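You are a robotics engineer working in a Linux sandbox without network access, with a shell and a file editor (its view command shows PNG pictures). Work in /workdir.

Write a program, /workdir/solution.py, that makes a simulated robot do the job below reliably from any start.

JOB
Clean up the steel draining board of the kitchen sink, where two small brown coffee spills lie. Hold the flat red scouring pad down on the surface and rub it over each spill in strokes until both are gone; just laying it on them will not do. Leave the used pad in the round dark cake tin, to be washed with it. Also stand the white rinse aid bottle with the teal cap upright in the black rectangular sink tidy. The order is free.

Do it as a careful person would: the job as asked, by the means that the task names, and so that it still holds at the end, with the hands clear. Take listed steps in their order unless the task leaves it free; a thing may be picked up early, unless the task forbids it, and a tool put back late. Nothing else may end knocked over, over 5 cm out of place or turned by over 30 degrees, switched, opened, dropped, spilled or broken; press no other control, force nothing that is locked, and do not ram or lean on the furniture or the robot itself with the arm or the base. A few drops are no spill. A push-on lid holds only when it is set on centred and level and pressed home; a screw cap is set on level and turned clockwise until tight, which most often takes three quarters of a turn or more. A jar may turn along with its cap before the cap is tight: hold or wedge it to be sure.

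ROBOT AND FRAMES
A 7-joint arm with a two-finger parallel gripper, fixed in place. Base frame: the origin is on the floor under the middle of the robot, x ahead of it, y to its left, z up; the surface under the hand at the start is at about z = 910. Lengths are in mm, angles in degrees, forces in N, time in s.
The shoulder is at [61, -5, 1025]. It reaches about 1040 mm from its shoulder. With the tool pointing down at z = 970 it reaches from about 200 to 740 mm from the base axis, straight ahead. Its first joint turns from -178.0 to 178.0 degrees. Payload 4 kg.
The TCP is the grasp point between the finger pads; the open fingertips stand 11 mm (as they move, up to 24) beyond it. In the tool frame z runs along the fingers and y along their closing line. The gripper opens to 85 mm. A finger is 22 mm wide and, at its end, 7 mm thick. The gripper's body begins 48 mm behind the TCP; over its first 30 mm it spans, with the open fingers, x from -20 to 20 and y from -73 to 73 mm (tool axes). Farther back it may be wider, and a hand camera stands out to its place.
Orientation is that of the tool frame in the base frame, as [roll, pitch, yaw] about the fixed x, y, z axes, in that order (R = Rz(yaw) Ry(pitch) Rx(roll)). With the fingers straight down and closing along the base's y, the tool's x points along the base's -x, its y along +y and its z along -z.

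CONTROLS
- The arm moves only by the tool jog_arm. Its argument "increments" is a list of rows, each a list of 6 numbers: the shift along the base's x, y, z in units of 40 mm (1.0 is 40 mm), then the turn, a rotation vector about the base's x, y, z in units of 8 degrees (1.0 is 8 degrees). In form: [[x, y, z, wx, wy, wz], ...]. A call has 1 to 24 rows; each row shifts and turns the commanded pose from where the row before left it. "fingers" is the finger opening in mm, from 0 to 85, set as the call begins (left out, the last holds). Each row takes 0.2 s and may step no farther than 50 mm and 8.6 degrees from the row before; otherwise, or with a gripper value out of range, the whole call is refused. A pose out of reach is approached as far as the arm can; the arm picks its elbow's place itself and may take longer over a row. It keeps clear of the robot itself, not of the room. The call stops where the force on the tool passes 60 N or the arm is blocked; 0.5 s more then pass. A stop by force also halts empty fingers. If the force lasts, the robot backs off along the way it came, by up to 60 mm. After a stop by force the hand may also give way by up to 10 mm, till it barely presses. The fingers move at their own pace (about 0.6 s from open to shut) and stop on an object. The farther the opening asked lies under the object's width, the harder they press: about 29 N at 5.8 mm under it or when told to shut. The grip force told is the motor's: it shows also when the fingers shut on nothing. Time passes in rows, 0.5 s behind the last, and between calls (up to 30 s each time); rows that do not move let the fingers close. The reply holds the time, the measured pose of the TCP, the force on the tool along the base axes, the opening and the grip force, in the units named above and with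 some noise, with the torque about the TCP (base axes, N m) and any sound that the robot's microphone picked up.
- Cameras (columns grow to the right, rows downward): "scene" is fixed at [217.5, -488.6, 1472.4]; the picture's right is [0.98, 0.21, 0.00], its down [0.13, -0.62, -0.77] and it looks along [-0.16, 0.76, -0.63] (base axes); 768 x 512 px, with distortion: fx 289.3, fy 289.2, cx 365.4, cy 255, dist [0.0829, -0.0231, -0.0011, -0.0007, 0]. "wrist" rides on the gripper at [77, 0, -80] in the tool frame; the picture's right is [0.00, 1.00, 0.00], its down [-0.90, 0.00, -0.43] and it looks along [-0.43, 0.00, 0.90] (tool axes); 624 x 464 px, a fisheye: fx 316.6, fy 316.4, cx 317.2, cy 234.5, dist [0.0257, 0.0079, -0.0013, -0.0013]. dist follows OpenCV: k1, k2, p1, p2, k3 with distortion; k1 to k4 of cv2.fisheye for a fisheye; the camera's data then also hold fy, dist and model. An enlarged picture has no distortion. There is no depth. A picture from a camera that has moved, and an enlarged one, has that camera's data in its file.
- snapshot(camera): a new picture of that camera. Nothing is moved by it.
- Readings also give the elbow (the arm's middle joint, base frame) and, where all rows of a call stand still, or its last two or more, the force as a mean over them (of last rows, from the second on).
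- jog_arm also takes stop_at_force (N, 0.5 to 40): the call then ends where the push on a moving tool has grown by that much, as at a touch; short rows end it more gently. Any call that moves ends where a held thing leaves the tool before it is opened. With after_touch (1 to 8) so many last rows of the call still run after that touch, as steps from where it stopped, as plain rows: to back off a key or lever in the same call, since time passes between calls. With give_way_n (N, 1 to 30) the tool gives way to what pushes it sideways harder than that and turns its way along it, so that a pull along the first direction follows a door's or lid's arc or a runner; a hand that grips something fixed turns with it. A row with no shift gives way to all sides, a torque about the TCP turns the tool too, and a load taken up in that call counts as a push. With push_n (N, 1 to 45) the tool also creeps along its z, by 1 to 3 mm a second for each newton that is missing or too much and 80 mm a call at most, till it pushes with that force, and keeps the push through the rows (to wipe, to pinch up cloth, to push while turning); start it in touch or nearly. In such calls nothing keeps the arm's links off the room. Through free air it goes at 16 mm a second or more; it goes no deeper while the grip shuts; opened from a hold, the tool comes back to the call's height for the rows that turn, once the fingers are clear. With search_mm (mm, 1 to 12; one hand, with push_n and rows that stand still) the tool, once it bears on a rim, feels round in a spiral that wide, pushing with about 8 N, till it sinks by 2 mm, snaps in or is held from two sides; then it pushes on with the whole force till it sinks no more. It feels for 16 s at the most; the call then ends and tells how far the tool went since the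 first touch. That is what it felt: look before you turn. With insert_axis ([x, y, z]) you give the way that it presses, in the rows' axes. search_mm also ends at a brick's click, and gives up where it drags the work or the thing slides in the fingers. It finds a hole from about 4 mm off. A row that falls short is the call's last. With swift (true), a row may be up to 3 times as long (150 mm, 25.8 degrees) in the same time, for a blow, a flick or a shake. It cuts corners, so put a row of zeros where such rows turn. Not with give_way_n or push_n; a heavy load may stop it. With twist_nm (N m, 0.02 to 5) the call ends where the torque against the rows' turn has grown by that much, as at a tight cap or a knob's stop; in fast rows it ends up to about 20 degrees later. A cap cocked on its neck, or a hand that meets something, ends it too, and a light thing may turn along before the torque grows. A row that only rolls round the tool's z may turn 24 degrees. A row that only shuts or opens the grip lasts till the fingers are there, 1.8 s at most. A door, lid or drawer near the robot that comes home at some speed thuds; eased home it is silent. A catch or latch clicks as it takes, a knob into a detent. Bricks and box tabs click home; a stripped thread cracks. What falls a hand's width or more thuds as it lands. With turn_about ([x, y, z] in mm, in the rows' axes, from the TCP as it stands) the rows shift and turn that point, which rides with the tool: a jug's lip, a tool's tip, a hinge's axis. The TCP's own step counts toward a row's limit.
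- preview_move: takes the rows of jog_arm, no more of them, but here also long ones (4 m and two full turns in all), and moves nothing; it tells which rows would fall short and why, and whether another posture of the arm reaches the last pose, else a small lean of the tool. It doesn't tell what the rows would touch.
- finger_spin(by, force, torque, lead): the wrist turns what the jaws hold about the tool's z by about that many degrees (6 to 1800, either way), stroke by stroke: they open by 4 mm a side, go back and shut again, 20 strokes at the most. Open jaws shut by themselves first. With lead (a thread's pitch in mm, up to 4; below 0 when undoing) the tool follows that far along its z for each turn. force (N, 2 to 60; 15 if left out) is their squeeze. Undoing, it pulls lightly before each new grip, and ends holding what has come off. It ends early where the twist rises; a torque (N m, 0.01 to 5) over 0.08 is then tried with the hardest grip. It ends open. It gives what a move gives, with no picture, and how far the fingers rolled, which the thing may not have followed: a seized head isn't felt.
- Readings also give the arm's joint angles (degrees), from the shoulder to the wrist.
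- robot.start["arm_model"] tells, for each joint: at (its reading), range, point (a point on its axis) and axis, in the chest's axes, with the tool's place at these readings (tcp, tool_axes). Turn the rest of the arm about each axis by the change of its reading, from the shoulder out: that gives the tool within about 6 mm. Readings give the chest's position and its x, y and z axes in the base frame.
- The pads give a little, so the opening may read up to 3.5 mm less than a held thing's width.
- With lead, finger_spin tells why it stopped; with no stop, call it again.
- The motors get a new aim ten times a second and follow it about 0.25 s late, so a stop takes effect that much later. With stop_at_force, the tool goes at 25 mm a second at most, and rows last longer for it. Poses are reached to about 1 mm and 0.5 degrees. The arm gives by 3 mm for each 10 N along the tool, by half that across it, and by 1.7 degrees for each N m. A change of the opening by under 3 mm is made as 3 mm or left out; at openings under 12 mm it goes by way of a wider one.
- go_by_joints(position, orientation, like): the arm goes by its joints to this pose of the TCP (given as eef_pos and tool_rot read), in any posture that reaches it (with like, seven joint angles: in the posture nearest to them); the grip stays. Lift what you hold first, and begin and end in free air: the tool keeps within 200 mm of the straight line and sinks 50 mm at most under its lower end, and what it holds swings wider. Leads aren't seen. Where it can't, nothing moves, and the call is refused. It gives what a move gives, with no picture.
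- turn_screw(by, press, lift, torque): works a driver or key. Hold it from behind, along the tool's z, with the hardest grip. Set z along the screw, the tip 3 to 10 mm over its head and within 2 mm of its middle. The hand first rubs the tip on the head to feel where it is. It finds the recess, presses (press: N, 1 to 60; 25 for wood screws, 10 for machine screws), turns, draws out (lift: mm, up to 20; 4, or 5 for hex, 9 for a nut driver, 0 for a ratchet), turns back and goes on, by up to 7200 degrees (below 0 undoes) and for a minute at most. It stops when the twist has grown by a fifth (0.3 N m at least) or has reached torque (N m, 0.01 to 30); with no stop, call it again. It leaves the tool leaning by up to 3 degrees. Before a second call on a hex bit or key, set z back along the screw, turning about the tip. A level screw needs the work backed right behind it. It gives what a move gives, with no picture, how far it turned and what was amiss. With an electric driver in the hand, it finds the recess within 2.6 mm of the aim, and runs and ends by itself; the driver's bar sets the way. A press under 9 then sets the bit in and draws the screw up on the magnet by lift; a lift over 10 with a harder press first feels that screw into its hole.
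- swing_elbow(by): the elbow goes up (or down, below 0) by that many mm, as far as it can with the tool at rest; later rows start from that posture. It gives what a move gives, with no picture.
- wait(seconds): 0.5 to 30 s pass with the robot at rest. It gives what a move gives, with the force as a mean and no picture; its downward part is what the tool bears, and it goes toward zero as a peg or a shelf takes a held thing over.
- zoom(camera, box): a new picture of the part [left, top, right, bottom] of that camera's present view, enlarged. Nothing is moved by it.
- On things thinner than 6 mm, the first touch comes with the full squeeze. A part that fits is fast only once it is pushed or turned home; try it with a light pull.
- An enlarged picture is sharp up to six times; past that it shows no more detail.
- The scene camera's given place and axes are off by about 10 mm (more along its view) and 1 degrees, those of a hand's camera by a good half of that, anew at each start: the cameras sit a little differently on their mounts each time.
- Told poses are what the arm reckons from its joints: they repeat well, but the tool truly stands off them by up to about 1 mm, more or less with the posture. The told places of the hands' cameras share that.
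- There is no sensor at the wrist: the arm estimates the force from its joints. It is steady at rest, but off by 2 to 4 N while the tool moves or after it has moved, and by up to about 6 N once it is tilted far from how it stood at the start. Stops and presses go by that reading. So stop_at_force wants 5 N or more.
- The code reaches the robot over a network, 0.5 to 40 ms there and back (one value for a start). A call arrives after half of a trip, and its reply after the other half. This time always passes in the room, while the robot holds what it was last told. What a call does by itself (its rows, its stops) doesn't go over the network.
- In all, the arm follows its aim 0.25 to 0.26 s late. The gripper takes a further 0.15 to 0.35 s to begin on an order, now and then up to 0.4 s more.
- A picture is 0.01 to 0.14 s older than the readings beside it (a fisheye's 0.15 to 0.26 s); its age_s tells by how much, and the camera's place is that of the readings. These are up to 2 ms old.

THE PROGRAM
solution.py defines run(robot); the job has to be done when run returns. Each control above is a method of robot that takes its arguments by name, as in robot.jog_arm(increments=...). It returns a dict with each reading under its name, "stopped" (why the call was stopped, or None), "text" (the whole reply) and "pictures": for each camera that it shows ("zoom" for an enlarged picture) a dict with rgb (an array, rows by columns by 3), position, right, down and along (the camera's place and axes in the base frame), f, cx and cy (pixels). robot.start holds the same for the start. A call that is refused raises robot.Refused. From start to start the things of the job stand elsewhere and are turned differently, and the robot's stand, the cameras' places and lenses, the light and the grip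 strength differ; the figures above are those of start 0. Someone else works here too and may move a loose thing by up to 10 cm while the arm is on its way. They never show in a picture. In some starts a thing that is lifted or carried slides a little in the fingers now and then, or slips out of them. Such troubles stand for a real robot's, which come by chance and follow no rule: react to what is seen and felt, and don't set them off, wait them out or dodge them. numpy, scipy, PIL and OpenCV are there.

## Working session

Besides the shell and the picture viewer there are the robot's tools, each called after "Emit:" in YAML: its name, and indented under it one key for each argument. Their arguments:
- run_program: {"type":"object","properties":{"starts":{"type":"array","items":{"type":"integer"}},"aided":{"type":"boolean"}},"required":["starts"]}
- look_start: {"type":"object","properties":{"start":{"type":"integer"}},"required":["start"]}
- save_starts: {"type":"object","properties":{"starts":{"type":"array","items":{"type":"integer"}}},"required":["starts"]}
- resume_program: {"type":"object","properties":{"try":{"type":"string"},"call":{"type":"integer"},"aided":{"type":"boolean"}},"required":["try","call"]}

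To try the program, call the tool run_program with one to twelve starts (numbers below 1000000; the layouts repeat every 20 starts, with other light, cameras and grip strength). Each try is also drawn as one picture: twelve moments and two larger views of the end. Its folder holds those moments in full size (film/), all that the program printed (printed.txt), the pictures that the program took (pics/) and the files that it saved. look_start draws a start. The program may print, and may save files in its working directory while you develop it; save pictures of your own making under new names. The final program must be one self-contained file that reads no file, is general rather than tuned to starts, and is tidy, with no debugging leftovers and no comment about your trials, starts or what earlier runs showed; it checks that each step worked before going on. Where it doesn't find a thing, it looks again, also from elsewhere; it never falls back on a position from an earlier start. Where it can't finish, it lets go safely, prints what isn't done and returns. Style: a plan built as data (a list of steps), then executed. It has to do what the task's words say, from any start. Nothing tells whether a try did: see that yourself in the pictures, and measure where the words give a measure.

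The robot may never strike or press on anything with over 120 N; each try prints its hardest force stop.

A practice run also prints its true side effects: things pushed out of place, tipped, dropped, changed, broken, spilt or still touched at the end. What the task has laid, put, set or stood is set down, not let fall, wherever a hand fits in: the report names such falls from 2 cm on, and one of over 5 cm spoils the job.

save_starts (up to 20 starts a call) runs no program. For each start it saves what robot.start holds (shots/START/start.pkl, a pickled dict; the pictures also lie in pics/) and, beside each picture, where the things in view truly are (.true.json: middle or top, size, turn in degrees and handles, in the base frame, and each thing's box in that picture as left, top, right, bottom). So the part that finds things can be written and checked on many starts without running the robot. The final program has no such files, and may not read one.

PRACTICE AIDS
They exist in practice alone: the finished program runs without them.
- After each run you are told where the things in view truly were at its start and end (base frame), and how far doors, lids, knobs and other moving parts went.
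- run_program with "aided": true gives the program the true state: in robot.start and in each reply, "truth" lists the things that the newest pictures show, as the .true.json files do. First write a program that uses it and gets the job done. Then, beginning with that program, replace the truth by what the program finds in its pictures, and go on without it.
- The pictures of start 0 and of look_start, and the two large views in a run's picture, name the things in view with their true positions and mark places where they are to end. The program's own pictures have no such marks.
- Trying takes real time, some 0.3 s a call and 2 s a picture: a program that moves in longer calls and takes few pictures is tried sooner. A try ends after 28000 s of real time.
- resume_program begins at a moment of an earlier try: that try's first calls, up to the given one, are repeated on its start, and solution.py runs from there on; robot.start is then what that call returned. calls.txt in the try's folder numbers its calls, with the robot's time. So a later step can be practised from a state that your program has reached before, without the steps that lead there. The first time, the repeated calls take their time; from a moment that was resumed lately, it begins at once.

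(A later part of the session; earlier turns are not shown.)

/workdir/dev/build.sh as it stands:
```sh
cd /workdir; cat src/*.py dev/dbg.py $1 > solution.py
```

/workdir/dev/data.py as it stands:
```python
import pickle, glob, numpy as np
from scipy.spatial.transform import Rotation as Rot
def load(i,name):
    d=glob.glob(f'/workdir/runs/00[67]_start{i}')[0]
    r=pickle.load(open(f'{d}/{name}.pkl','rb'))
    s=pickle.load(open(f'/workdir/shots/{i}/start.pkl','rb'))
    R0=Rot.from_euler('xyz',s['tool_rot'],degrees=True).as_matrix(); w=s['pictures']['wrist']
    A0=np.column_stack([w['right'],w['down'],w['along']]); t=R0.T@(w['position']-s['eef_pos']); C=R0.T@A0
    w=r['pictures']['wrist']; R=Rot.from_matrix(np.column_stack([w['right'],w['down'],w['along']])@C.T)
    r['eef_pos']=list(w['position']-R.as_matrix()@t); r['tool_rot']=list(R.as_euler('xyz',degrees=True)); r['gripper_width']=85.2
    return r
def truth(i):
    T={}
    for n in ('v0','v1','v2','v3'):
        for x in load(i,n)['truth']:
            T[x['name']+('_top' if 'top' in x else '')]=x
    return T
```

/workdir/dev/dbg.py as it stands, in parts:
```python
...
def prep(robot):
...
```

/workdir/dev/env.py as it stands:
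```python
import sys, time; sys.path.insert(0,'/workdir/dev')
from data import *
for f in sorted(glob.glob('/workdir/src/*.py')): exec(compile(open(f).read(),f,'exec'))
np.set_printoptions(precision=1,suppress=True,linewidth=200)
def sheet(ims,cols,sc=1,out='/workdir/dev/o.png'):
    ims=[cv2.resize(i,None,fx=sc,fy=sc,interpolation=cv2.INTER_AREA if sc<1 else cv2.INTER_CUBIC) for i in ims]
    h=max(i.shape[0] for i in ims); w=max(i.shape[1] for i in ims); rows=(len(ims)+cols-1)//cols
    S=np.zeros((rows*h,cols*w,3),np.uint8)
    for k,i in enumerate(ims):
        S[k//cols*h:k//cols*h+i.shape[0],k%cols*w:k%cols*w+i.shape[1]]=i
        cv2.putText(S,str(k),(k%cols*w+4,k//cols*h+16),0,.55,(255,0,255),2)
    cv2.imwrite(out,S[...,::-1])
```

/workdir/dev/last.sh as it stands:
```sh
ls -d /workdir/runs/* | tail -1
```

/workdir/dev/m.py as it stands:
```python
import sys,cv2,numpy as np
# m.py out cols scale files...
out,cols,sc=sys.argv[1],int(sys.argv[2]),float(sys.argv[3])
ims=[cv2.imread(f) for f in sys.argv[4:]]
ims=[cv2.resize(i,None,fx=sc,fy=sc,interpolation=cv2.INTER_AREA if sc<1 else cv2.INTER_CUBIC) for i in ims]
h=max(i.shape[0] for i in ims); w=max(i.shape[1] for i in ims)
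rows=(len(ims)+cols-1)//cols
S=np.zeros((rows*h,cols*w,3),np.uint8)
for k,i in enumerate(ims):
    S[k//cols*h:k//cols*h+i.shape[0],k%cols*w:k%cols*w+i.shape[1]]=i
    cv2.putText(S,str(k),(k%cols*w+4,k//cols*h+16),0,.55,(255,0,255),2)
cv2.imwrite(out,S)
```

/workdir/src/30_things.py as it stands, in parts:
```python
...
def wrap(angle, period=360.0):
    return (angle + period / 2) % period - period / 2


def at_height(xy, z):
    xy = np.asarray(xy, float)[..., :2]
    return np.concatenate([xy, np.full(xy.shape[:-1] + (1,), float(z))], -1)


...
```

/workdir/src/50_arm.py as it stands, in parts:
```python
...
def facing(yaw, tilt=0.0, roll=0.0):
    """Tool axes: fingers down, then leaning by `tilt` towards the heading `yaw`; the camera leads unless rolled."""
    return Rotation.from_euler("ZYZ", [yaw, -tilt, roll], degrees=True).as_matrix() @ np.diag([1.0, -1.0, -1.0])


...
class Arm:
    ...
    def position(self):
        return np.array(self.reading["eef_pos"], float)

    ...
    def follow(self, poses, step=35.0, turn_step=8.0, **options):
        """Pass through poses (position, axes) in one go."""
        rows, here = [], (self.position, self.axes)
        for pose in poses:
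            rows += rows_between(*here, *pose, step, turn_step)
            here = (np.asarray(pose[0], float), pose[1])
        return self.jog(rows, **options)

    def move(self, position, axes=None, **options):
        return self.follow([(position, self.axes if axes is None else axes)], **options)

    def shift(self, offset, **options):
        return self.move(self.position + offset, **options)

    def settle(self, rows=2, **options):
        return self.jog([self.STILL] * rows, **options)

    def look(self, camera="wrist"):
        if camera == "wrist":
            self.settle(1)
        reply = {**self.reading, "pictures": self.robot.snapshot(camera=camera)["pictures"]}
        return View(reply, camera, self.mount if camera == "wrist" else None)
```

Emit:
run_program:
  starts: [0]
  aided: true

```text
start 0: the program ran to its end; ended at 106 s after 83 calls; force stops 0; side effects: scourer is still touched; picture: runs/008_start0/film.png
truly, at the start (base frame, mm): rinse aid bottle middle [334.0, 423.0, 994.0], turned 33.0 degrees; scouring pad middle [508.0, 30.0, 913.0], turned 180.0 degrees; cake tin top [722.0, 239.0, 915.0], turned 180.0 degrees; lid middle [334.0, 423.0, 1073.0], turned 33.0 degrees; cake tin middle [722.0, 238.0, 949.0], turned 180.0 degrees; sink tidy middle [695.0, 2.0, 958.0], turned 102.0 degrees
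truly, at the end (base frame, mm): rinse aid bottle middle [334.0, 423.0, 994.0], turned 33.0 degrees; scouring pad middle [523.0, 76.0, 914.0]; sink tidy middle [710.0, -25.0, 958.0], turned 118.0 degrees; cake tin middle [722.0, 238.0, 949.0], turned 180.0 degrees; soap dispenser middle [862.0, -90.0, 981.0], turned -90.0 degrees; lid middle [334.0, 423.0, 1073.0], turned 33.0 degrees; plug middle [847.0, -208.0, 926.0], turned -90.0 degrees
truly, parts that move: soap dispenser pump slides from 0 (shut) to 13 (open) mm: -0 at the start, -0 to -0 on the way, -0 at the end
Thing(xy=array([506.5,  29.4]), yaw=np.float64(0.16263727667835326), z=913.5, score=np.float64(0.9)) [508.0, 30.0, 913.0]
Thing(xy=array([ 520. , -109.3]), yaw=np.float64(29.255509510305643), z=913.5, score=np.float64(0.85)) [523.0, -109.0, 914.0]
Thing(xy=array([521.4,  85.3]), yaw=np.float64(29.54780926467089), z=913.5, score=np.float64(0.85)) [523.0, 85.0, 912.0]
Thing(xy=array([521.5,  90.1]), yaw=np.float64(30.290724326006654), z=913.5, score=np.float64(0.85)) [523.0, 90.0, 912.0]
Thing(xy=array([521. ,  73.4]), yaw=np.float64(30.39600596004655), z=913.5, score=np.float64(0.85)) [523.0, 73.0, 912.0]
```

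```bash
cd /workdir; D=$(sh dev/last.sh); P=$D/pics; grep -e push_n $D/log.txt | cut -c1-170 | grep -v "jog_arm 3 "; python3 dev/m.py dev/o.png 5 .6  $(ls $P/*_wrist.png | tail -n +4)
```

```text
20 jog_arm 13 {'push_n': 10} t 28.8 p [468.5, 78.5, 929.2] r [-179.8, -0.3, -90.2] F [0.8, -4.0, 8.7] w 48.8 0.7 q [5, 22, -7, 102, 4, 55, -104]  
36 jog_arm 20 {'push_n': 10} t 49.5 p [520.6, 84.2, 933.8] r [-179.9, 0.6, -89.9] F [-0.2, 6.1, 9.8] w 50.0 1.4 q [8, 27, -1, 92, 0, 60, -100]  
50 jog_arm 9 {'push_n': 10} t 66.2 p [522.0, 245.1, 933.5] r [-179.7, -0.5, -90.2] F [-0.8, -6.0, 9.5] w 51.2 1.6 q [27, 34, 0, 80, 1, 65, -119]  
53 jog_arm 9 {'push_n': 10} t 69.5 p [520.0, 88.9, 932.8] r [-179.3, 0.3, -89.6] F [-1.0, 9.8, 12.9] w 50.4 3.4 q [11, 27, 1, 92, 0, 59, -99]  
67 jog_arm 15 {'push_n': 10} t 86.8 p [521.0, 75.8, 933.2] r [-179.6, -0.4, -90.6] F [-0.9, -5.0, 10.2] w 51.2 2.3 q [12, 27, 4, 92, -2, 59, -98]  
81 jog_arm 16 {'push_n': 10} t 105.0 p [522.4, 74.0, 932.8] r [179.7, -0.5, -10.5] F [1.0, 2.7, 10.3] w 51.2 2.8 q [-3, 28, -18, 91, 10, 60, -28]  
```

View /workdir/dev/o.png

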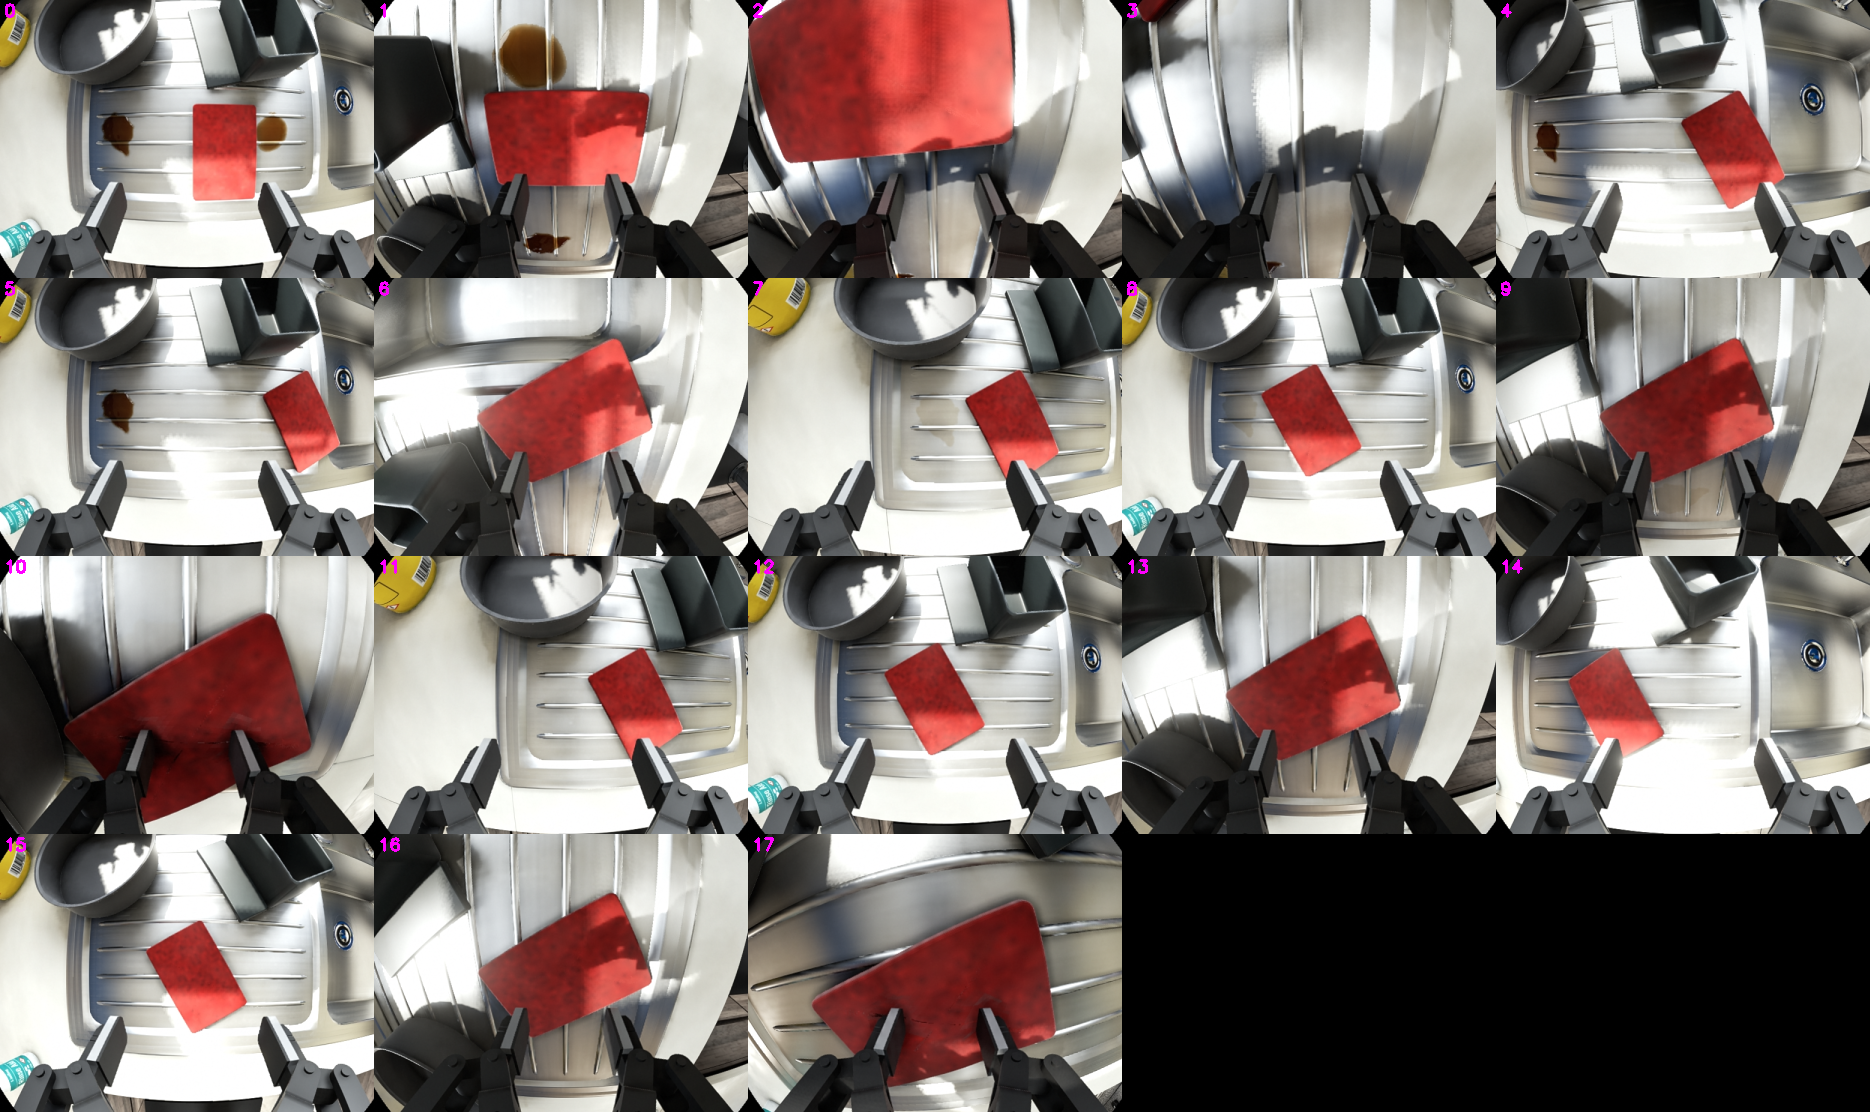

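```bash
cd /workdir; cat > dev/exp2.py <<'E'
def run(robot):
    robot,a=prep(robot)
    def tr(): a.look(); t=robot.truth['scouring pad']; return t
    def pose():
        t=tr(); c=np.array(t['centre'][:2])
        if 'corners' not in t: return c,t['yaw']
        k=np.array(t['corners'])[:,:2]; e=[k[1]-k[0],k[2]-k[1]]; e=max(e,key=np.linalg.norm); return c,np.degrees(np.arctan2(e[1],e[0]))
    def arrange():
        for _ in range(3):
            a.move([500,90,1050],facing(0,0,-90),fingers=50); c,yaw=pose(); d=wrap(90-yaw,180)
            if abs(d)<5 and np.linalg.norm(c-[495,110])<12: return c
            R0=facing(-d/2,0,-90); a.move(at_height(c,945),R0); c2,_=pose()
            if np.linalg.norm(c2-c)>5: continue
            a.move(at_height(c,915),step=4,stop_at_force=5); a.settle(3,push_n=10); z=a.position[2]
            a.follow([([495,110,z],R0),([495,110,z],facing(d/2,0,-90))],step=20,turn_step=5,push_n=10); a.shift([0,0,30])
        return c
    for depth,opening,f in [(25,60,10),(35,75,10),(35,60,10),(45,75,10),(35,75,6),(35,75,16),(18,50,10)]:
        c=arrange(); x=c[0]+50-depth+opening/2
        a.move([x,c[1],945],facing(0,0,-90),fingers=opening); a.move([x,c[1],910],step=4,stop_at_force=5); a.settle(3,push_n=f)
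        a.settle(6,push_n=f,fingers=0); t=tr(); print('PINCH',depth,opening,f,a.position,a.opening,t['centre'],t.get('top_z'))
        s=a.shift([0,0,130],step=12); a.settle(5); t=tr(); print('   up',s,a.position,a.opening,(np.array(t['corners'])-a.position).round().tolist(),t['top_z']-a.position[2])
        if not s:
            p=a.position; low=np.sort(np.array(t['corners'])[:,2])[:2].mean()-3; L=p[2]-24-low
            a.move([460,110,p[2]]); 
            a.follow([([460+L*np.sin(u),110,908+24+max(L*np.cos(u),12)],a.axes) for u in np.radians([0,20,40,55,70,82])],step=10); t=tr(); print('   laid',a.position,t['centre'],t['top_z'])
            a.settle(3,fingers=30); a.shift([0,0,60])
E
sh dev/build.sh dev/exp2.py
```

```text
(no output)
```

Emit:
run_program:
  starts: [0]
  aided: true

```text
start 0: the program ran to its end; ended at 233 s after 205 calls; force stops 0; side effects: none; picture: runs/009_start0/film.png
truly, at the start (base frame, mm): rinse aid bottle middle [334.0, 423.0, 994.0], turned 33.0 degrees; scouring pad middle [508.0, 30.0, 913.0], turned 180.0 degrees; cake tin top [722.0, 239.0, 915.0], turned 180.0 degrees; lid middle [334.0, 423.0, 1073.0], turned 33.0 degrees; cake tin middle [722.0, 238.0, 949.0], turned 180.0 degrees; sink tidy middle [695.0, 2.0, 958.0], turned 102.0 degrees
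truly, at the end (base frame, mm): rinse aid bottle middle [334.0, 423.0, 994.0], turned 33.0 degrees; sink tidy top [701.0, -25.0, 912.0], turned 102.0 degrees; scouring pad middle [453.0, 101.0, 915.0]; sink tidy middle [695.0, 2.0, 958.0], turned 102.0 degrees; cake tin middle [722.0, 238.0, 949.0], turned 180.0 degrees; soap dispenser middle [862.0, -90.0, 981.0], turned -90.0 degrees; lid middle [334.0, 423.0, 1073.0], turned 33.0 degrees; plug middle [847.0, -208.0, 926.0], turned -90.0 degrees
truly, parts that move: soap dispenser pump slides from 0 (shut) to 13 (open) mm: -0 at the start, -0 to -0 on the way, -0 at the end
PINCH 25 60 10 [548.8 113.4 937. ] 2.0 [517.0, 112.0, 916.0] 927.0
   up None [ 550.5  111.7 1060.3] 1.6 [[4.0, -70.0, -27.0], [16.0, 67.0, -0.0], [-58.0, 89.0, -62.0], [-68.0, -55.0, -92.0]] 3.7000000000000455
   laid [515.9 110.1 943.9] [490.0, 131.0, 920.0] 938.0
PINCH 35 75 10 [543.  111.6 936.2] 1.6 [516.0, 108.0, 930.0] 960.0
   up None [ 544.4  112.  1060.9] 1.6 [[-54.0, -64.0, -103.0], [10.0, -70.0, -29.0], [8.0, 73.0, -12.0], [-62.0, 83.0, -80.0]] -6.900000000000091
   laid [530.4 109.5 944.5] [491.0, 114.0, 916.0] 935.0
PINCH 35 60 10 [544.2 108.9 936. ] 2.0 [519.0, 103.0, 929.0] 958.0
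   up None [ 544.6  108.3 1059.8] 1.6 [[-42.0, -89.0, -92.0], [13.0, -72.0, -13.0], [2.0, 72.0, -33.0], [-49.0, 57.0, -116.0]] -8.799999999999955
   laid [542.1 110.3 943.3] [501.0, 109.0, 915.0] 928.0
PINCH 45 75 10 [539.9 109.2 937.3] 3.2 [512.0, 114.0, 922.0] 939.0
   up None [ 538.2  108.9 1061.1] 2.0 [[7.0, -71.0, -27.0], [16.0, 74.0, -24.0], [-41.0, 80.0, -103.0], [-52.0, -67.0, -104.0]] -17.09999999999991
   laid [542.7 110.  943.9] [501.0, 112.0, 913.0] 927.0
PINCH 35 75 6 [547.9 113.9 938. ] 2.0 [520.0, 115.0, 920.0] 935.0
   up stopped in row 7: the held thing left the tool; the commanded pose is now the measured one [ 549.3  113.4 1011.1] 0.0 [[-57.0, -71.0, -95.0], [-50.0, 76.0, -95.0], [-147.0, 81.0, -96.0], [-155.0, -67.0, -96.0]] -89.10000000000002
PINCH 35 75 16 [545.5 111.6 935.4] 1.6 [520.0, 105.0, 930.0] 968.0
   up None [ 544.   111.9 1055. ] 1.2 [[-20.0, -91.0, -92.0], [24.0, -62.0, -9.0], [-18.0, 74.0, -29.0], [-72.0, 47.0, -105.0]] -6.0
   laid [537.6 110.  943.9] [497.0, 104.0, 915.0] 939.0
PINCH 18 50 10 [552.  108.4 937. ] 0.0 [516.0, 107.0, 930.0] 956.0
   up stopped in row 3: the held thing left the tool; the commanded pose is now the measured one [552.  108.6 954.7] 0.0 [[-140.0, -86.0, -41.0], [-43.0, -77.0, -39.0], [-58.0, 71.0, -39.0], [-155.0, 61.0, -40.0]] -32.700000000000045
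```

```bash
cd /workdir; D=$(sh dev/last.sh); cat $D/printed.txt | cut -c1-260 | head -12
```

```text
PINCH 25 60 10 [548.8 113.4 937. ] 2.0 [517.0, 112.0, 916.0] 927.0
   up None [ 550.5  111.7 1060.3] 1.6 [[4.0, -70.0, -27.0], [16.0, 67.0, -0.0], [-58.0, 89.0, -62.0], [-68.0, -55.0, -92.0]] 3.7000000000000455
   laid [515.9 110.1 943.9] [490.0, 131.0, 920.0] 938.0
PINCH 35 75 10 [543.  111.6 936.2] 1.6 [516.0, 108.0, 930.0] 960.0
   up None [ 544.4  112.  1060.9] 1.6 [[-54.0, -64.0, -103.0], [10.0, -70.0, -29.0], [8.0, 73.0, -12.0], [-62.0, 83.0, -80.0]] -6.900000000000091
   laid [530.4 109.5 944.5] [491.0, 114.0, 916.0] 935.0
PINCH 35 60 10 [544.2 108.9 936. ] 2.0 [519.0, 103.0, 929.0] 958.0
   up None [ 544.6  108.3 1059.8] 1.6 [[-42.0, -89.0, -92.0], [13.0, -72.0, -13.0], [2.0, 72.0, -33.0], [-49.0, 57.0, -116.0]] -8.799999999999955
   laid [542.1 110.3 943.3] [501.0, 109.0, 915.0] 928.0
PINCH 45 75 10 [539.9 109.2 937.3] 3.2 [512.0, 114.0, 922.0] 939.0
   up None [ 538.2  108.9 1061.1] 2.0 [[7.0, -71.0, -27.0], [16.0, 74.0, -24.0], [-41.0, 80.0, -103.0], [-52.0, -67.0, -104.0]] -17.09999999999991
   laid [542.7 110.  943.9] [501.0, 112.0, 913.0] 927.0
```

```bash
cd /workdir; cat > dev/t6.py <<'E'
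exec(open('/workdir/dev/env.py').read())
import os
D=sorted(glob.glob('/workdir/runs/*'))[-1]
ims=[]
for f in sorted(glob.glob(D+'/view*.pkl')):
    r=pickle.load(open(f,'rb'))
    if r['gripper_width']<5 and not 940<r['eef_pos'][2]<948: ims.append(r['pictures']['wrist']['rgb'][120:440,140:500])
sheet(ims[:8],8,.62)
E
python3 dev/t6.py
```

```text
(no output)
```

View /workdir/dev/o.png

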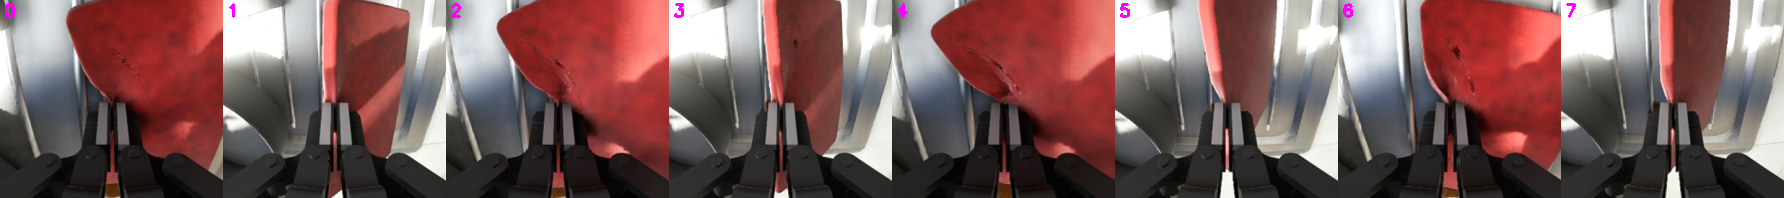

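```bash
cd /workdir; python3 - <<'E'
s=open('dev/exp2.py').read()
s=s[:s.index("    for depth,opening,f in")]
open('dev/exp_base.py','w').write(s)
s+='''    def rel(t): return (np.array(t['corners'])-a.position).round().astype(int).tolist(),round(t['top_z']-a.position[2])
    for off,opening,f in [(0,85,10),(0,85,18),(0,85,28),(8,85,12),(16,85,12),(25,85,12),(47,70,12)]:
        c=arrange(); x=c[0]+off
        a.move([x,c[1],945],facing(0,0,-90),fingers=opening); a.move([x,c[1],905],step=4,stop_at_force=5); a.settle(4,push_n=f)
        a.settle(6,push_n=f,fingers=0); t=tr(); print('PINCH',off,opening,f,a.position,a.opening,t['centre'],t.get('top_z'))
        s=a.shift([0,0,130],step=12); a.settle(3); t=tr(); print('   up',s and s[:40],a.opening,rel(t))
        if not s:
            p=a.position; s=a.follow([(p+d,a.axes) for d in ([0,100,0],[0,-50,0],[-60,0,0],[0,0,0])*2]); a.settle(20); t=tr(); print('   held',s and s[:40],a.opening,rel(t))
            a.move([500+off,110,p[2]]); a.move([500+off,110,942],step=10,stop_at_force=8)
            a.settle(3,fingers=60); a.shift([0,0,60])
'''
open('dev/exp3.py','w').write(s)
E
sh dev/build.sh dev/exp3.py
```

```text
(no output)
```

Emit:
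run_program:
  starts: [0]
  aided: true

```text
start 0: the program ran to its end; ended at 250 s after 174 calls; force stops 0; side effects: none; picture: runs/010_start0/film.png
truly, at the start (base frame, mm): rinse aid bottle middle [334.0, 423.0, 994.0], turned 33.0 degrees; scouring pad middle [508.0, 30.0, 913.0], turned 180.0 degrees; cake tin top [722.0, 239.0, 915.0], turned 180.0 degrees; lid middle [334.0, 423.0, 1073.0], turned 33.0 degrees; cake tin middle [722.0, 238.0, 949.0], turned 180.0 degrees; sink tidy middle [695.0, 2.0, 958.0], turned 102.0 degrees
truly, at the end (base frame, mm): rinse aid bottle middle [334.0, 423.0, 994.0], turned 33.0 degrees; scouring pad middle [498.0, 110.0, 912.0]; sink tidy middle [695.0, 2.0, 958.0], turned 102.0 degrees; cake tin middle [722.0, 238.0, 949.0], turned 180.0 degrees; soap dispenser middle [862.0, -90.0, 981.0], turned -90.0 degrees; lid middle [334.0, 423.0, 1073.0], turned 33.0 degrees; plug middle [847.0, -208.0, 926.0], turned -90.0 degrees
truly, parts that move: soap dispenser pump slides from 0 (shut) to 13 (open) mm: -0 at the start, -0 to -0 on the way, -0 at the end; cleaning cupboard door turns from 0 (shut) to 88 (open) degrees: 0 at the start, 0 to 0 on the way, 0 at the end
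PINCH 0 85 10 [496.6 111.4 936.9] 3.6 [492.0, 111.0, 915.0] 927.0
   up stopped in row 3: the held thing left th 0.0 ([[-49, -79, -48], [48, -69, -48], [32, 78, -48], [-65, 68, -48]], -48)
PINCH 0 85 18 [495.2 109.7 936.9] 2.4 [495.0, 111.0, 919.0] 937.0
   up stopped in row 4: the held thing left th 0.0 ([[61, -78, -51], [73, 70, -51], [-24, 78, -51], [-37, -69, -51]], -51)
PINCH 0 85 28 [498.2 110.1 909.3] 88.0 [495.0, 110.0, 918.0] 940.0
   up stopped in row 4: the held thing left th 0.0 ([[47, -75, -24], [52, 72, -24], [-46, 75, -24], [-50, -72, -24]], -24)
PINCH 8 85 12 [502.1 110.4 935. ] 4.8 [497.0, 109.0, 922.0] 942.0
   up None 4.4 ([[-27, -71, -62], [37, -65, -6], [36, 57, -10], [-24, 75, -54]], 6)
   held None 4.4 ([[-24, -71, -66], [36, -66, -7], [34, 58, -12], [-23, 74, -58]], 5)
PINCH 16 85 12 [502.8 114.2 936. ] 6.8 [493.0, 114.0, 924.0] 948.0
   up None 6.4 ([[-27, -75, -73], [27, -63, -5], [28, 70, -10], [-27, 72, -81]], 2)
   held None 6.4 ([[23, -66, -11], [31, 68, -9], [-23, 73, -81], [-34, -73, -74]], -2)
PINCH 25 85 12 [514.3 109.8 935.4] 6.0 [501.0, 108.0, 919.0] 937.0
   up None 5.2 ([[21, -74, -6], [42, 48, -8], [-13, 75, -70], [-39, -69, -70]], 2)
   held None 5.2 ([[19, -75, -7], [42, 47, -10], [-6, 75, -71], [-34, -69, -75]], 2)
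PINCH 47 70 12 [543.7 112.4 937.1] 2.0 [515.0, 117.0, 924.0] 946.0
   up None 1.6 ([[3, -73, -38], [19, 65, -8], [-39, 93, -82], [-52, -51, -116]], -4)
   held None 1.6 ([[-6, -75, -16], [16, 68, -26], [-24, 70, -115], [-50, -75, -104]], -14)
```

```bash
cd /workdir; cat > dev/t6.py <<'E'
exec(open('/workdir/dev/env.py').read())
D=sorted(glob.glob('/workdir/runs/*'))[-1]
ims=[]
for f in sorted(glob.glob(D+'/view*.pkl')):
    r=pickle.load(open(f,'rb'))
    if 4<r['gripper_width']<8: ims.append(r['pictures']['wrist']['rgb'][60:460,140:500]); print(f[-7:],r['gripper_width'],r['eef_pos'][2],end='; ')
sheet([ims[k] for k in (0,1,3,4,6,7)],6,.85)
E
python3 dev/t6.py; grep -n "'push_n': 12, 'fingers': 0" runs/010_start0/log.txt | cut -c1-150;  grep "'fingers': 60" runs/010_start0/log.txt | cut -c1-110;
```

```text
085.pkl 4.8 935.0; 089.pkl 4.4 1059.4; 094.pkl 4.4 1058.8; 107.pkl 6.8 936.0; 111.pkl 6.4 1059.4; 116.pkl 6.4 1059.3; 129.pkl 6.0 935.4; 133.pkl 5.2 1058.5; 138.pkl 5.2 1058.0; 83:83 jog_arm 6 {'push_n': 12, 'fingers': 0} t 105.5 p [502.0, 110.4, 935.0] r [180.0, -0.2, -89.7] F [-5.1, 1.3, 10.7] w 4.8 27.2 q [19, 26, 7, 94, -
105:105 jog_arm 6 {'push_n': 12, 'fingers': 0} t 142.5 p [502.7, 114.2, 936.0] r [179.8, 0.1, -90.0] F [-3.1, 1.9, 11.9] w 6.8 13.8 q [19, 26, 7, 93, 
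127:127 jog_arm 6 {'push_n': 12, 'fingers': 0} t 179.1 p [514.0, 109.9, 935.4] r [179.6, -0.1, -89.8] F [-3.5, 0.9, 12.3] w 6.0 20.4 q [17, 27, 6, 91,
159:159 jog_arm 6 {'push_n': 12, 'fingers': 0} t 224.2 p [543.6, 112.4, 937.1] r [-180.0, 0.2, -90.2] F [-1.8, 0.9, 11.8] w 2.0 23.6 q [18, 30, 9, 86,
97 jog_arm 3 {'fingers': 60} t 129.8 p [508.1, 110.5, 942.2] r [-179.9, -0.2, -89.9] F [0.4, 1.6, -0.1] w 60.0
119 jog_arm 3 {'fingers': 60} t 166.8 p [514.6, 109.8, 942.8] r [-179.8, -0.2, -90.2] F [-0.9, 1.1, -1.4] w 60
141 jog_arm 3 {'fingers': 60} t 203.8 p [524.8, 109.8, 943.8] r [179.8, -0.1, -89.9] F [0.6, -1.4, 1.4] w 60.4
173 jog_arm 3 {'fingers': 60} t 248.7 p [546.5, 109.4, 942.1] r [179.9, -0.2, -90.2] F [-0.4, 0.9, -0.5] w 60.
```

View /workdir/dev/o.png

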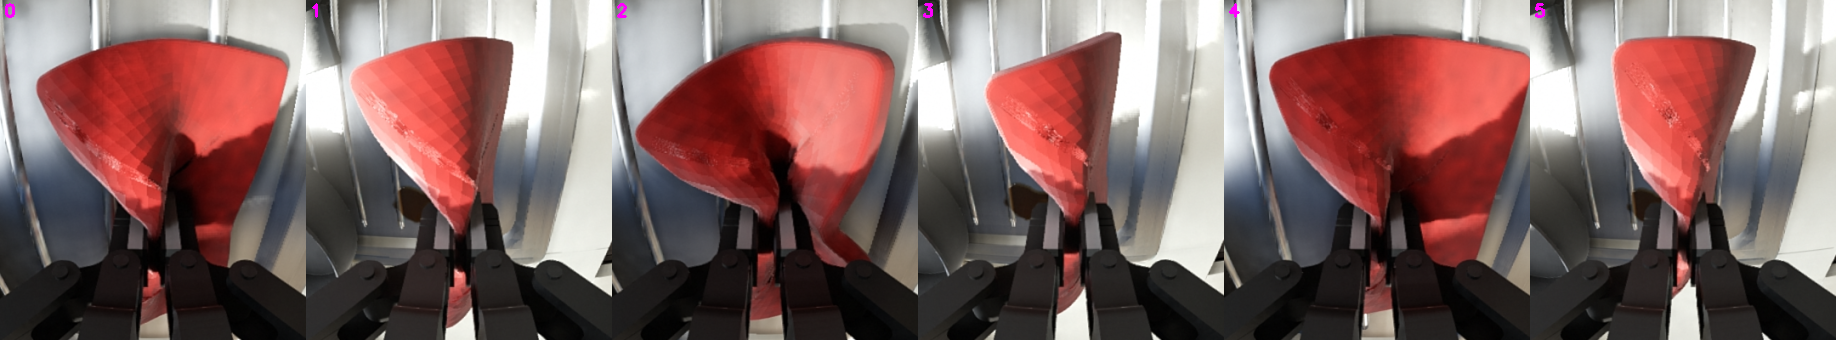

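```bash
cd /workdir; ls; ls src dev runs; cat src/00_head.py src/10_view.py src/20_mount.py
```

```text
dev
pics
runs
shots
solution.py
src
start0
dev:
build.sh
data.py
dbg.py
env.py
exp1.py
exp2.py
exp3.py
exp_base.py
info.py
last.sh
lib0.py
m.py
mounts.pkl
o.png
s0.png
s12.png
sheet.py
t1.py
t2.py
t3.py
t4.py
t5.py
t6.py
w0.png
w12.png
w18.png
w6.png

runs:
002_start0
003_start0
004_start0
005_start0
006_start0
006_start1
006_start2
006_start3
006_start4
006_start5
006_start6
006_start7
006_start8
006_start9
007_start10
007_start11
007_start12
007_start13
007_start14
007_start15
007_start16
007_start17
007_start18
007_start19
008_start0
009_start0
010_start0

src:
00_head.py
10_view.py
20_mount.py
30_things.py
50_arm.py
"""Scour two spills off a draining board, leave the pad in the cake tin, stand the rinse aid in the sink tidy.

Lengths are in mm, angles in degrees, forces in N; positions are in the robot's base frame.
"""
import functools
import itertools
from dataclasses import dataclass

import cv2
import numpy as np
from scipy import ndimage, optimize
from scipy.spatial.transform import Rotation

# Heights of the work surfaces and sizes of the things.
BOARD_Z, COUNTER_Z = 908.0, 910.0
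PAD_HALF, PAD_THICK = np.array([75.0, 50.0]), 9.0
TIN_RADIUS, TIN_RIM_Z, TIN_FLOOR_Z = 104.0, 985.0, 914.0
TIDY_HALF, TIDY_TRAY, TIDY_RIM_Z, TIDY_FLOOR_Z = np.array([44.0, 74.0]), 100.0, 1008.0, 912.0
BOTTLE_RADIUS, BOTTLE_HEIGHT, CAP_RADIUS, CAP_HEIGHT = 26.0, 171.0, 16.0, 16.0

SHOULDER = np.array([61.0, 0.0, 1025.0])
UP = np.array([0.0, 0.0, 1.0])
SINK_AREA = ((400.0, 940.0), (-300.0, 620.0))


# ---------------------------------------------------------------- cameras

def tool_axes(reply):
    return Rotation.from_euler("xyz", reply["tool_rot"], degrees=True).as_matrix()


class View:
    """A picture with its camera. `mount` (shift and turn in the tool frame) corrects a hand camera's told pose."""

    def __init__(self, reply, camera="wrist", mount=None):
        pic = reply["pictures"][camera]
        self.reply, self.camera, self.rgb = reply, camera, np.ascontiguousarray(pic["rgb"])
        self.tcp, self.tool = np.array(reply["eef_pos"], float), tool_axes(reply)
        self.opening = reply["gripper_width"]
        self.origin = np.array(pic["position"], float)
        self.axes = np.column_stack([pic["right"], pic["down"], pic["along"]]).astype(float)
        if mount is not None:
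            self.origin = self.origin + self.tool @ mount[:3]
            self.axes = Rotation.from_rotvec(self.tool @ mount[3:], degrees=True).as_matrix() @ self.axes
        self.focal = np.array([pic["f"], pic.get("fy", pic["f"])], float)
        self.centre = np.array([pic["cx"], pic["cy"]], float)
        self.fisheye = pic.get("model") == "fisheye"
        self.dist = np.array(pic.get("dist", np.zeros(5)), float)

    def _bend(self, angle):
        k, a2 = self.dist, angle * angle
        return angle * (1 + a2 * (k[0] + a2 * (k[1] + a2 * (k[2] + a2 * k[3]))))

    def project(self, points):
        """Pixels of base-frame points (any leading shape)."""
        q = (np.asarray(points, float) - self.origin) @ self.axes
        if self.fisheye:
            r = np.hypot(q[..., 0], q[..., 1]) + 1e-9
            xy = q[..., :2] * (self._bend(np.minimum(np.arctan2(r, q[..., 2]), 1.6)) / r)[..., None]
        else:
            k1, k2, p1, p2, k3 = self.dist
            x, y = (q[..., i] / np.maximum(q[..., 2], 1e-3) for i in (0, 1))
            r2 = np.minimum(x * x + y * y, 3.0)
            s = 1 + r2 * (k1 + r2 * (k2 + r2 * k3))
            xy = np.stack([x * s + 2 * p1 * x * y + p2 * (r2 + 2 * x * x),
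                           y * s + p1 * (r2 + 2 * y * y) + 2 * p2 * x * y], -1)
        return xy * self.focal + self.centre

    def rays(self, pixels):
        """Unit base-frame directions of pixels (n by 2)."""
        xy = (np.asarray(pixels, float).reshape(-1, 2) - self.centre) / self.focal
        if self.fisheye:
            r = np.linalg.norm(xy, axis=1) + 1e-9
            table = np.linspace(0, 1.6, 400)
            angle = np.interp(r, self._bend(table), table)
            q = np.column_stack([xy * (np.sin(angle) / r)[:, None], np.cos(angle)])
        else:
            xy = cv2.undistortPoints(xy[:, None], np.eye(3), self.dist)[:, 0]
            q = np.column_stack([xy, np.ones(len(xy))])
        return q @ self.axes.T / np.linalg.norm(q, axis=1, keepdims=True)

    def on_level(self, pixels, z):
        """Where the pixels' rays meet the level plane at height z."""
        d = self.rays(pixels)
        return self.origin + d * ((z - self.origin[2]) / np.minimum(d[:, 2], -1e-3))[:, None]

    def in_tool(self, points):
        return self.tcp + np.asarray(points, float) @ self.tool.T

    def clear(self):
        """Mask of the pixels that show the room, not the hand or the lens's dark corners."""
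        rows, cols = self.rgb.shape[:2]
        mask = np.ones((rows, cols), np.uint8)
        if self.camera == "scene":
            return mask > 0
        if self.fisheye:
            v, u = np.ogrid[:rows, :cols]
            mask[np.hypot(u - self.centre[0], v - self.centre[1]) > 1.08 * self.focal[0]] = 0
        half = self.opening / 2
        tip = fingertip_length(self.opening) + 2
        solids = [box_corners((-32, 32), (-48, 48), (-90, -46))]
        for s in (1, -1):
            solids += [box_corners((-13, 13), (s * (half - 1.5), s * (half + 11)), (tip - 42, tip)),
                       np.vstack([box_corners((-16, 16), (s * (half + 1), s * (half + 34)), (tip - 50, tip - 33)),
                                  box_corners((-21, 21), (s * 8, s * 76), (-85, -65))])]
        for solid in solids:
            outline = self.project(self.in_tool(dense_edges(solid)))
            cv2.fillConvexPoly(mask, cv2.convexHull(np.clip(outline, -4000, 4000).astype(np.int32)), 0)
        return mask > 0

    def log_grey(self):
        grey = self.rgb.astype(np.float32).mean(2)
        return np.log(cv2.GaussianBlur(grey, (0, 0), 0.7) + 25)

    def sample(self, image, pixels):
        """Bilinear values of an image at pixels; zero outside."""
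        pixels = np.asarray(pixels, np.float32)
        return ndimage.map_coordinates(image, [pixels[..., 1], pixels[..., 0]], order=1, output=np.float32)

    def sees(self, pixels):
        return self.sample(self.clear.astype(np.float32), pixels) > 0.99


def fingertip_length(opening):
    """How far the fingertips stand beyond the TCP."""
    return float(np.interp(opening, [0, 20, 40, 50, 60, 70, 85], [24, 23.6, 22, 20.6, 18.6, 16, 11]))


def box_corners(xs, ys, zs):
    return np.array(list(itertools.product(xs, ys, zs)), float)


def dense_edges(corners):
    """Points along all lines between the corners of a convex solid."""
    a, b = np.triu_indices(len(corners), 1)
    t = np.linspace(0, 1, 5)[:, None, None]
    return (corners[a] * t + corners[b] * (1 - t)).reshape(-1, 3)


def finger_edges(opening):
    """Points on the edges of the open fingers in the tool frame, each with a twin on the edge's brighter side."""
    half = opening / 2
    lines = [((11, 1.7, -25), (11, 1.7, 5), (0, 1, 0), 14),       # rubber pad against its light carrier
             ((11, 7.1, -25), (11, 7.1, -5), (0, -1, 0), 8),      # carrier against the dark finger
             ((11, 2.2, -26.4), (11, 6.5, -26.4), (0, 0, 1), 8),  # carrier's back end
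             ((11, -0.5, 8.4), (11, 1, 8.4), (0, 0, 1), 3),       # tip
             ((6, 0, 10.6), (-6, 0, 10.6), (0, 0, 1), 8),         # tip of the pad's face
             ((-10.4, 0, 4), (-10.4, 0, -24), (-1, 0, 0), 10)]    # far side of the pad's face
    points, twins = [], []
    for side in (1, -1):
        for a, b, bright, count in lines:
            line = np.linspace(a, b, count) + [0, half, 0]
            points.append(line * [1, side, 1])
            twins.append((line + bright) * [1, side, 1])
    along = np.vstack([np.gradient(line, axis=0) for line in points])
    return np.vstack(points), np.vstack(twins), along


def fit_mount(views):
    """The hand camera's mounting error, from where the open fingers show in several pictures."""
    first = views[0]
    points, twins, along = finger_edges(first.opening)
    pixels, beside, ahead = (first.project(first.in_tool(p)) for p in (points, twins, points + along))
    normal = (ahead - pixels)[:, ::-1] * [1, -1]
    normal *= (np.sign(((beside - pixels) * normal).sum(1)) / np.linalg.norm(normal, axis=1))[:, None]

    def steady_gradient(blur):
        grads = [np.gradient(cv2.GaussianBlur(v.log_grey, (0, 0), blur)) for v in views]
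        return np.median(grads, axis=0) * (blur + 1)

    def match(gradient, at):
        across = first.sample(gradient[1], at) * normal[:, 0] + first.sample(gradient[0], at) * normal[:, 1]
        return np.tanh(across / 0.35).mean(-1)

    coarse, fine = steady_gradient(2.0), steady_gradient(0.6)
    shifts = box_corners(*[np.arange(-19.5, 20, 1.5)] * 3)
    scores = match(coarse, first.project(first.in_tool(points - shifts[:, None])))
    mount = np.r_[shifts[scores.argmax()], 0, 0, 0]

    def cost(m, gradient):
        view = View(first.reply, mount=m)
        prior = ((m[:3] / 6) ** 2).sum() + ((m[3:] / 0.6) ** 2).sum()
        return 0.003 * prior - match(gradient, view.project(view.in_tool(points)))

    for gradient in (coarse, fine):
        mount = optimize.minimize(cost, mount, args=(gradient,), method="BFGS", options={"eps": 0.02, "maxiter": 40}).x
    return mount, -cost(mount, fine)
```

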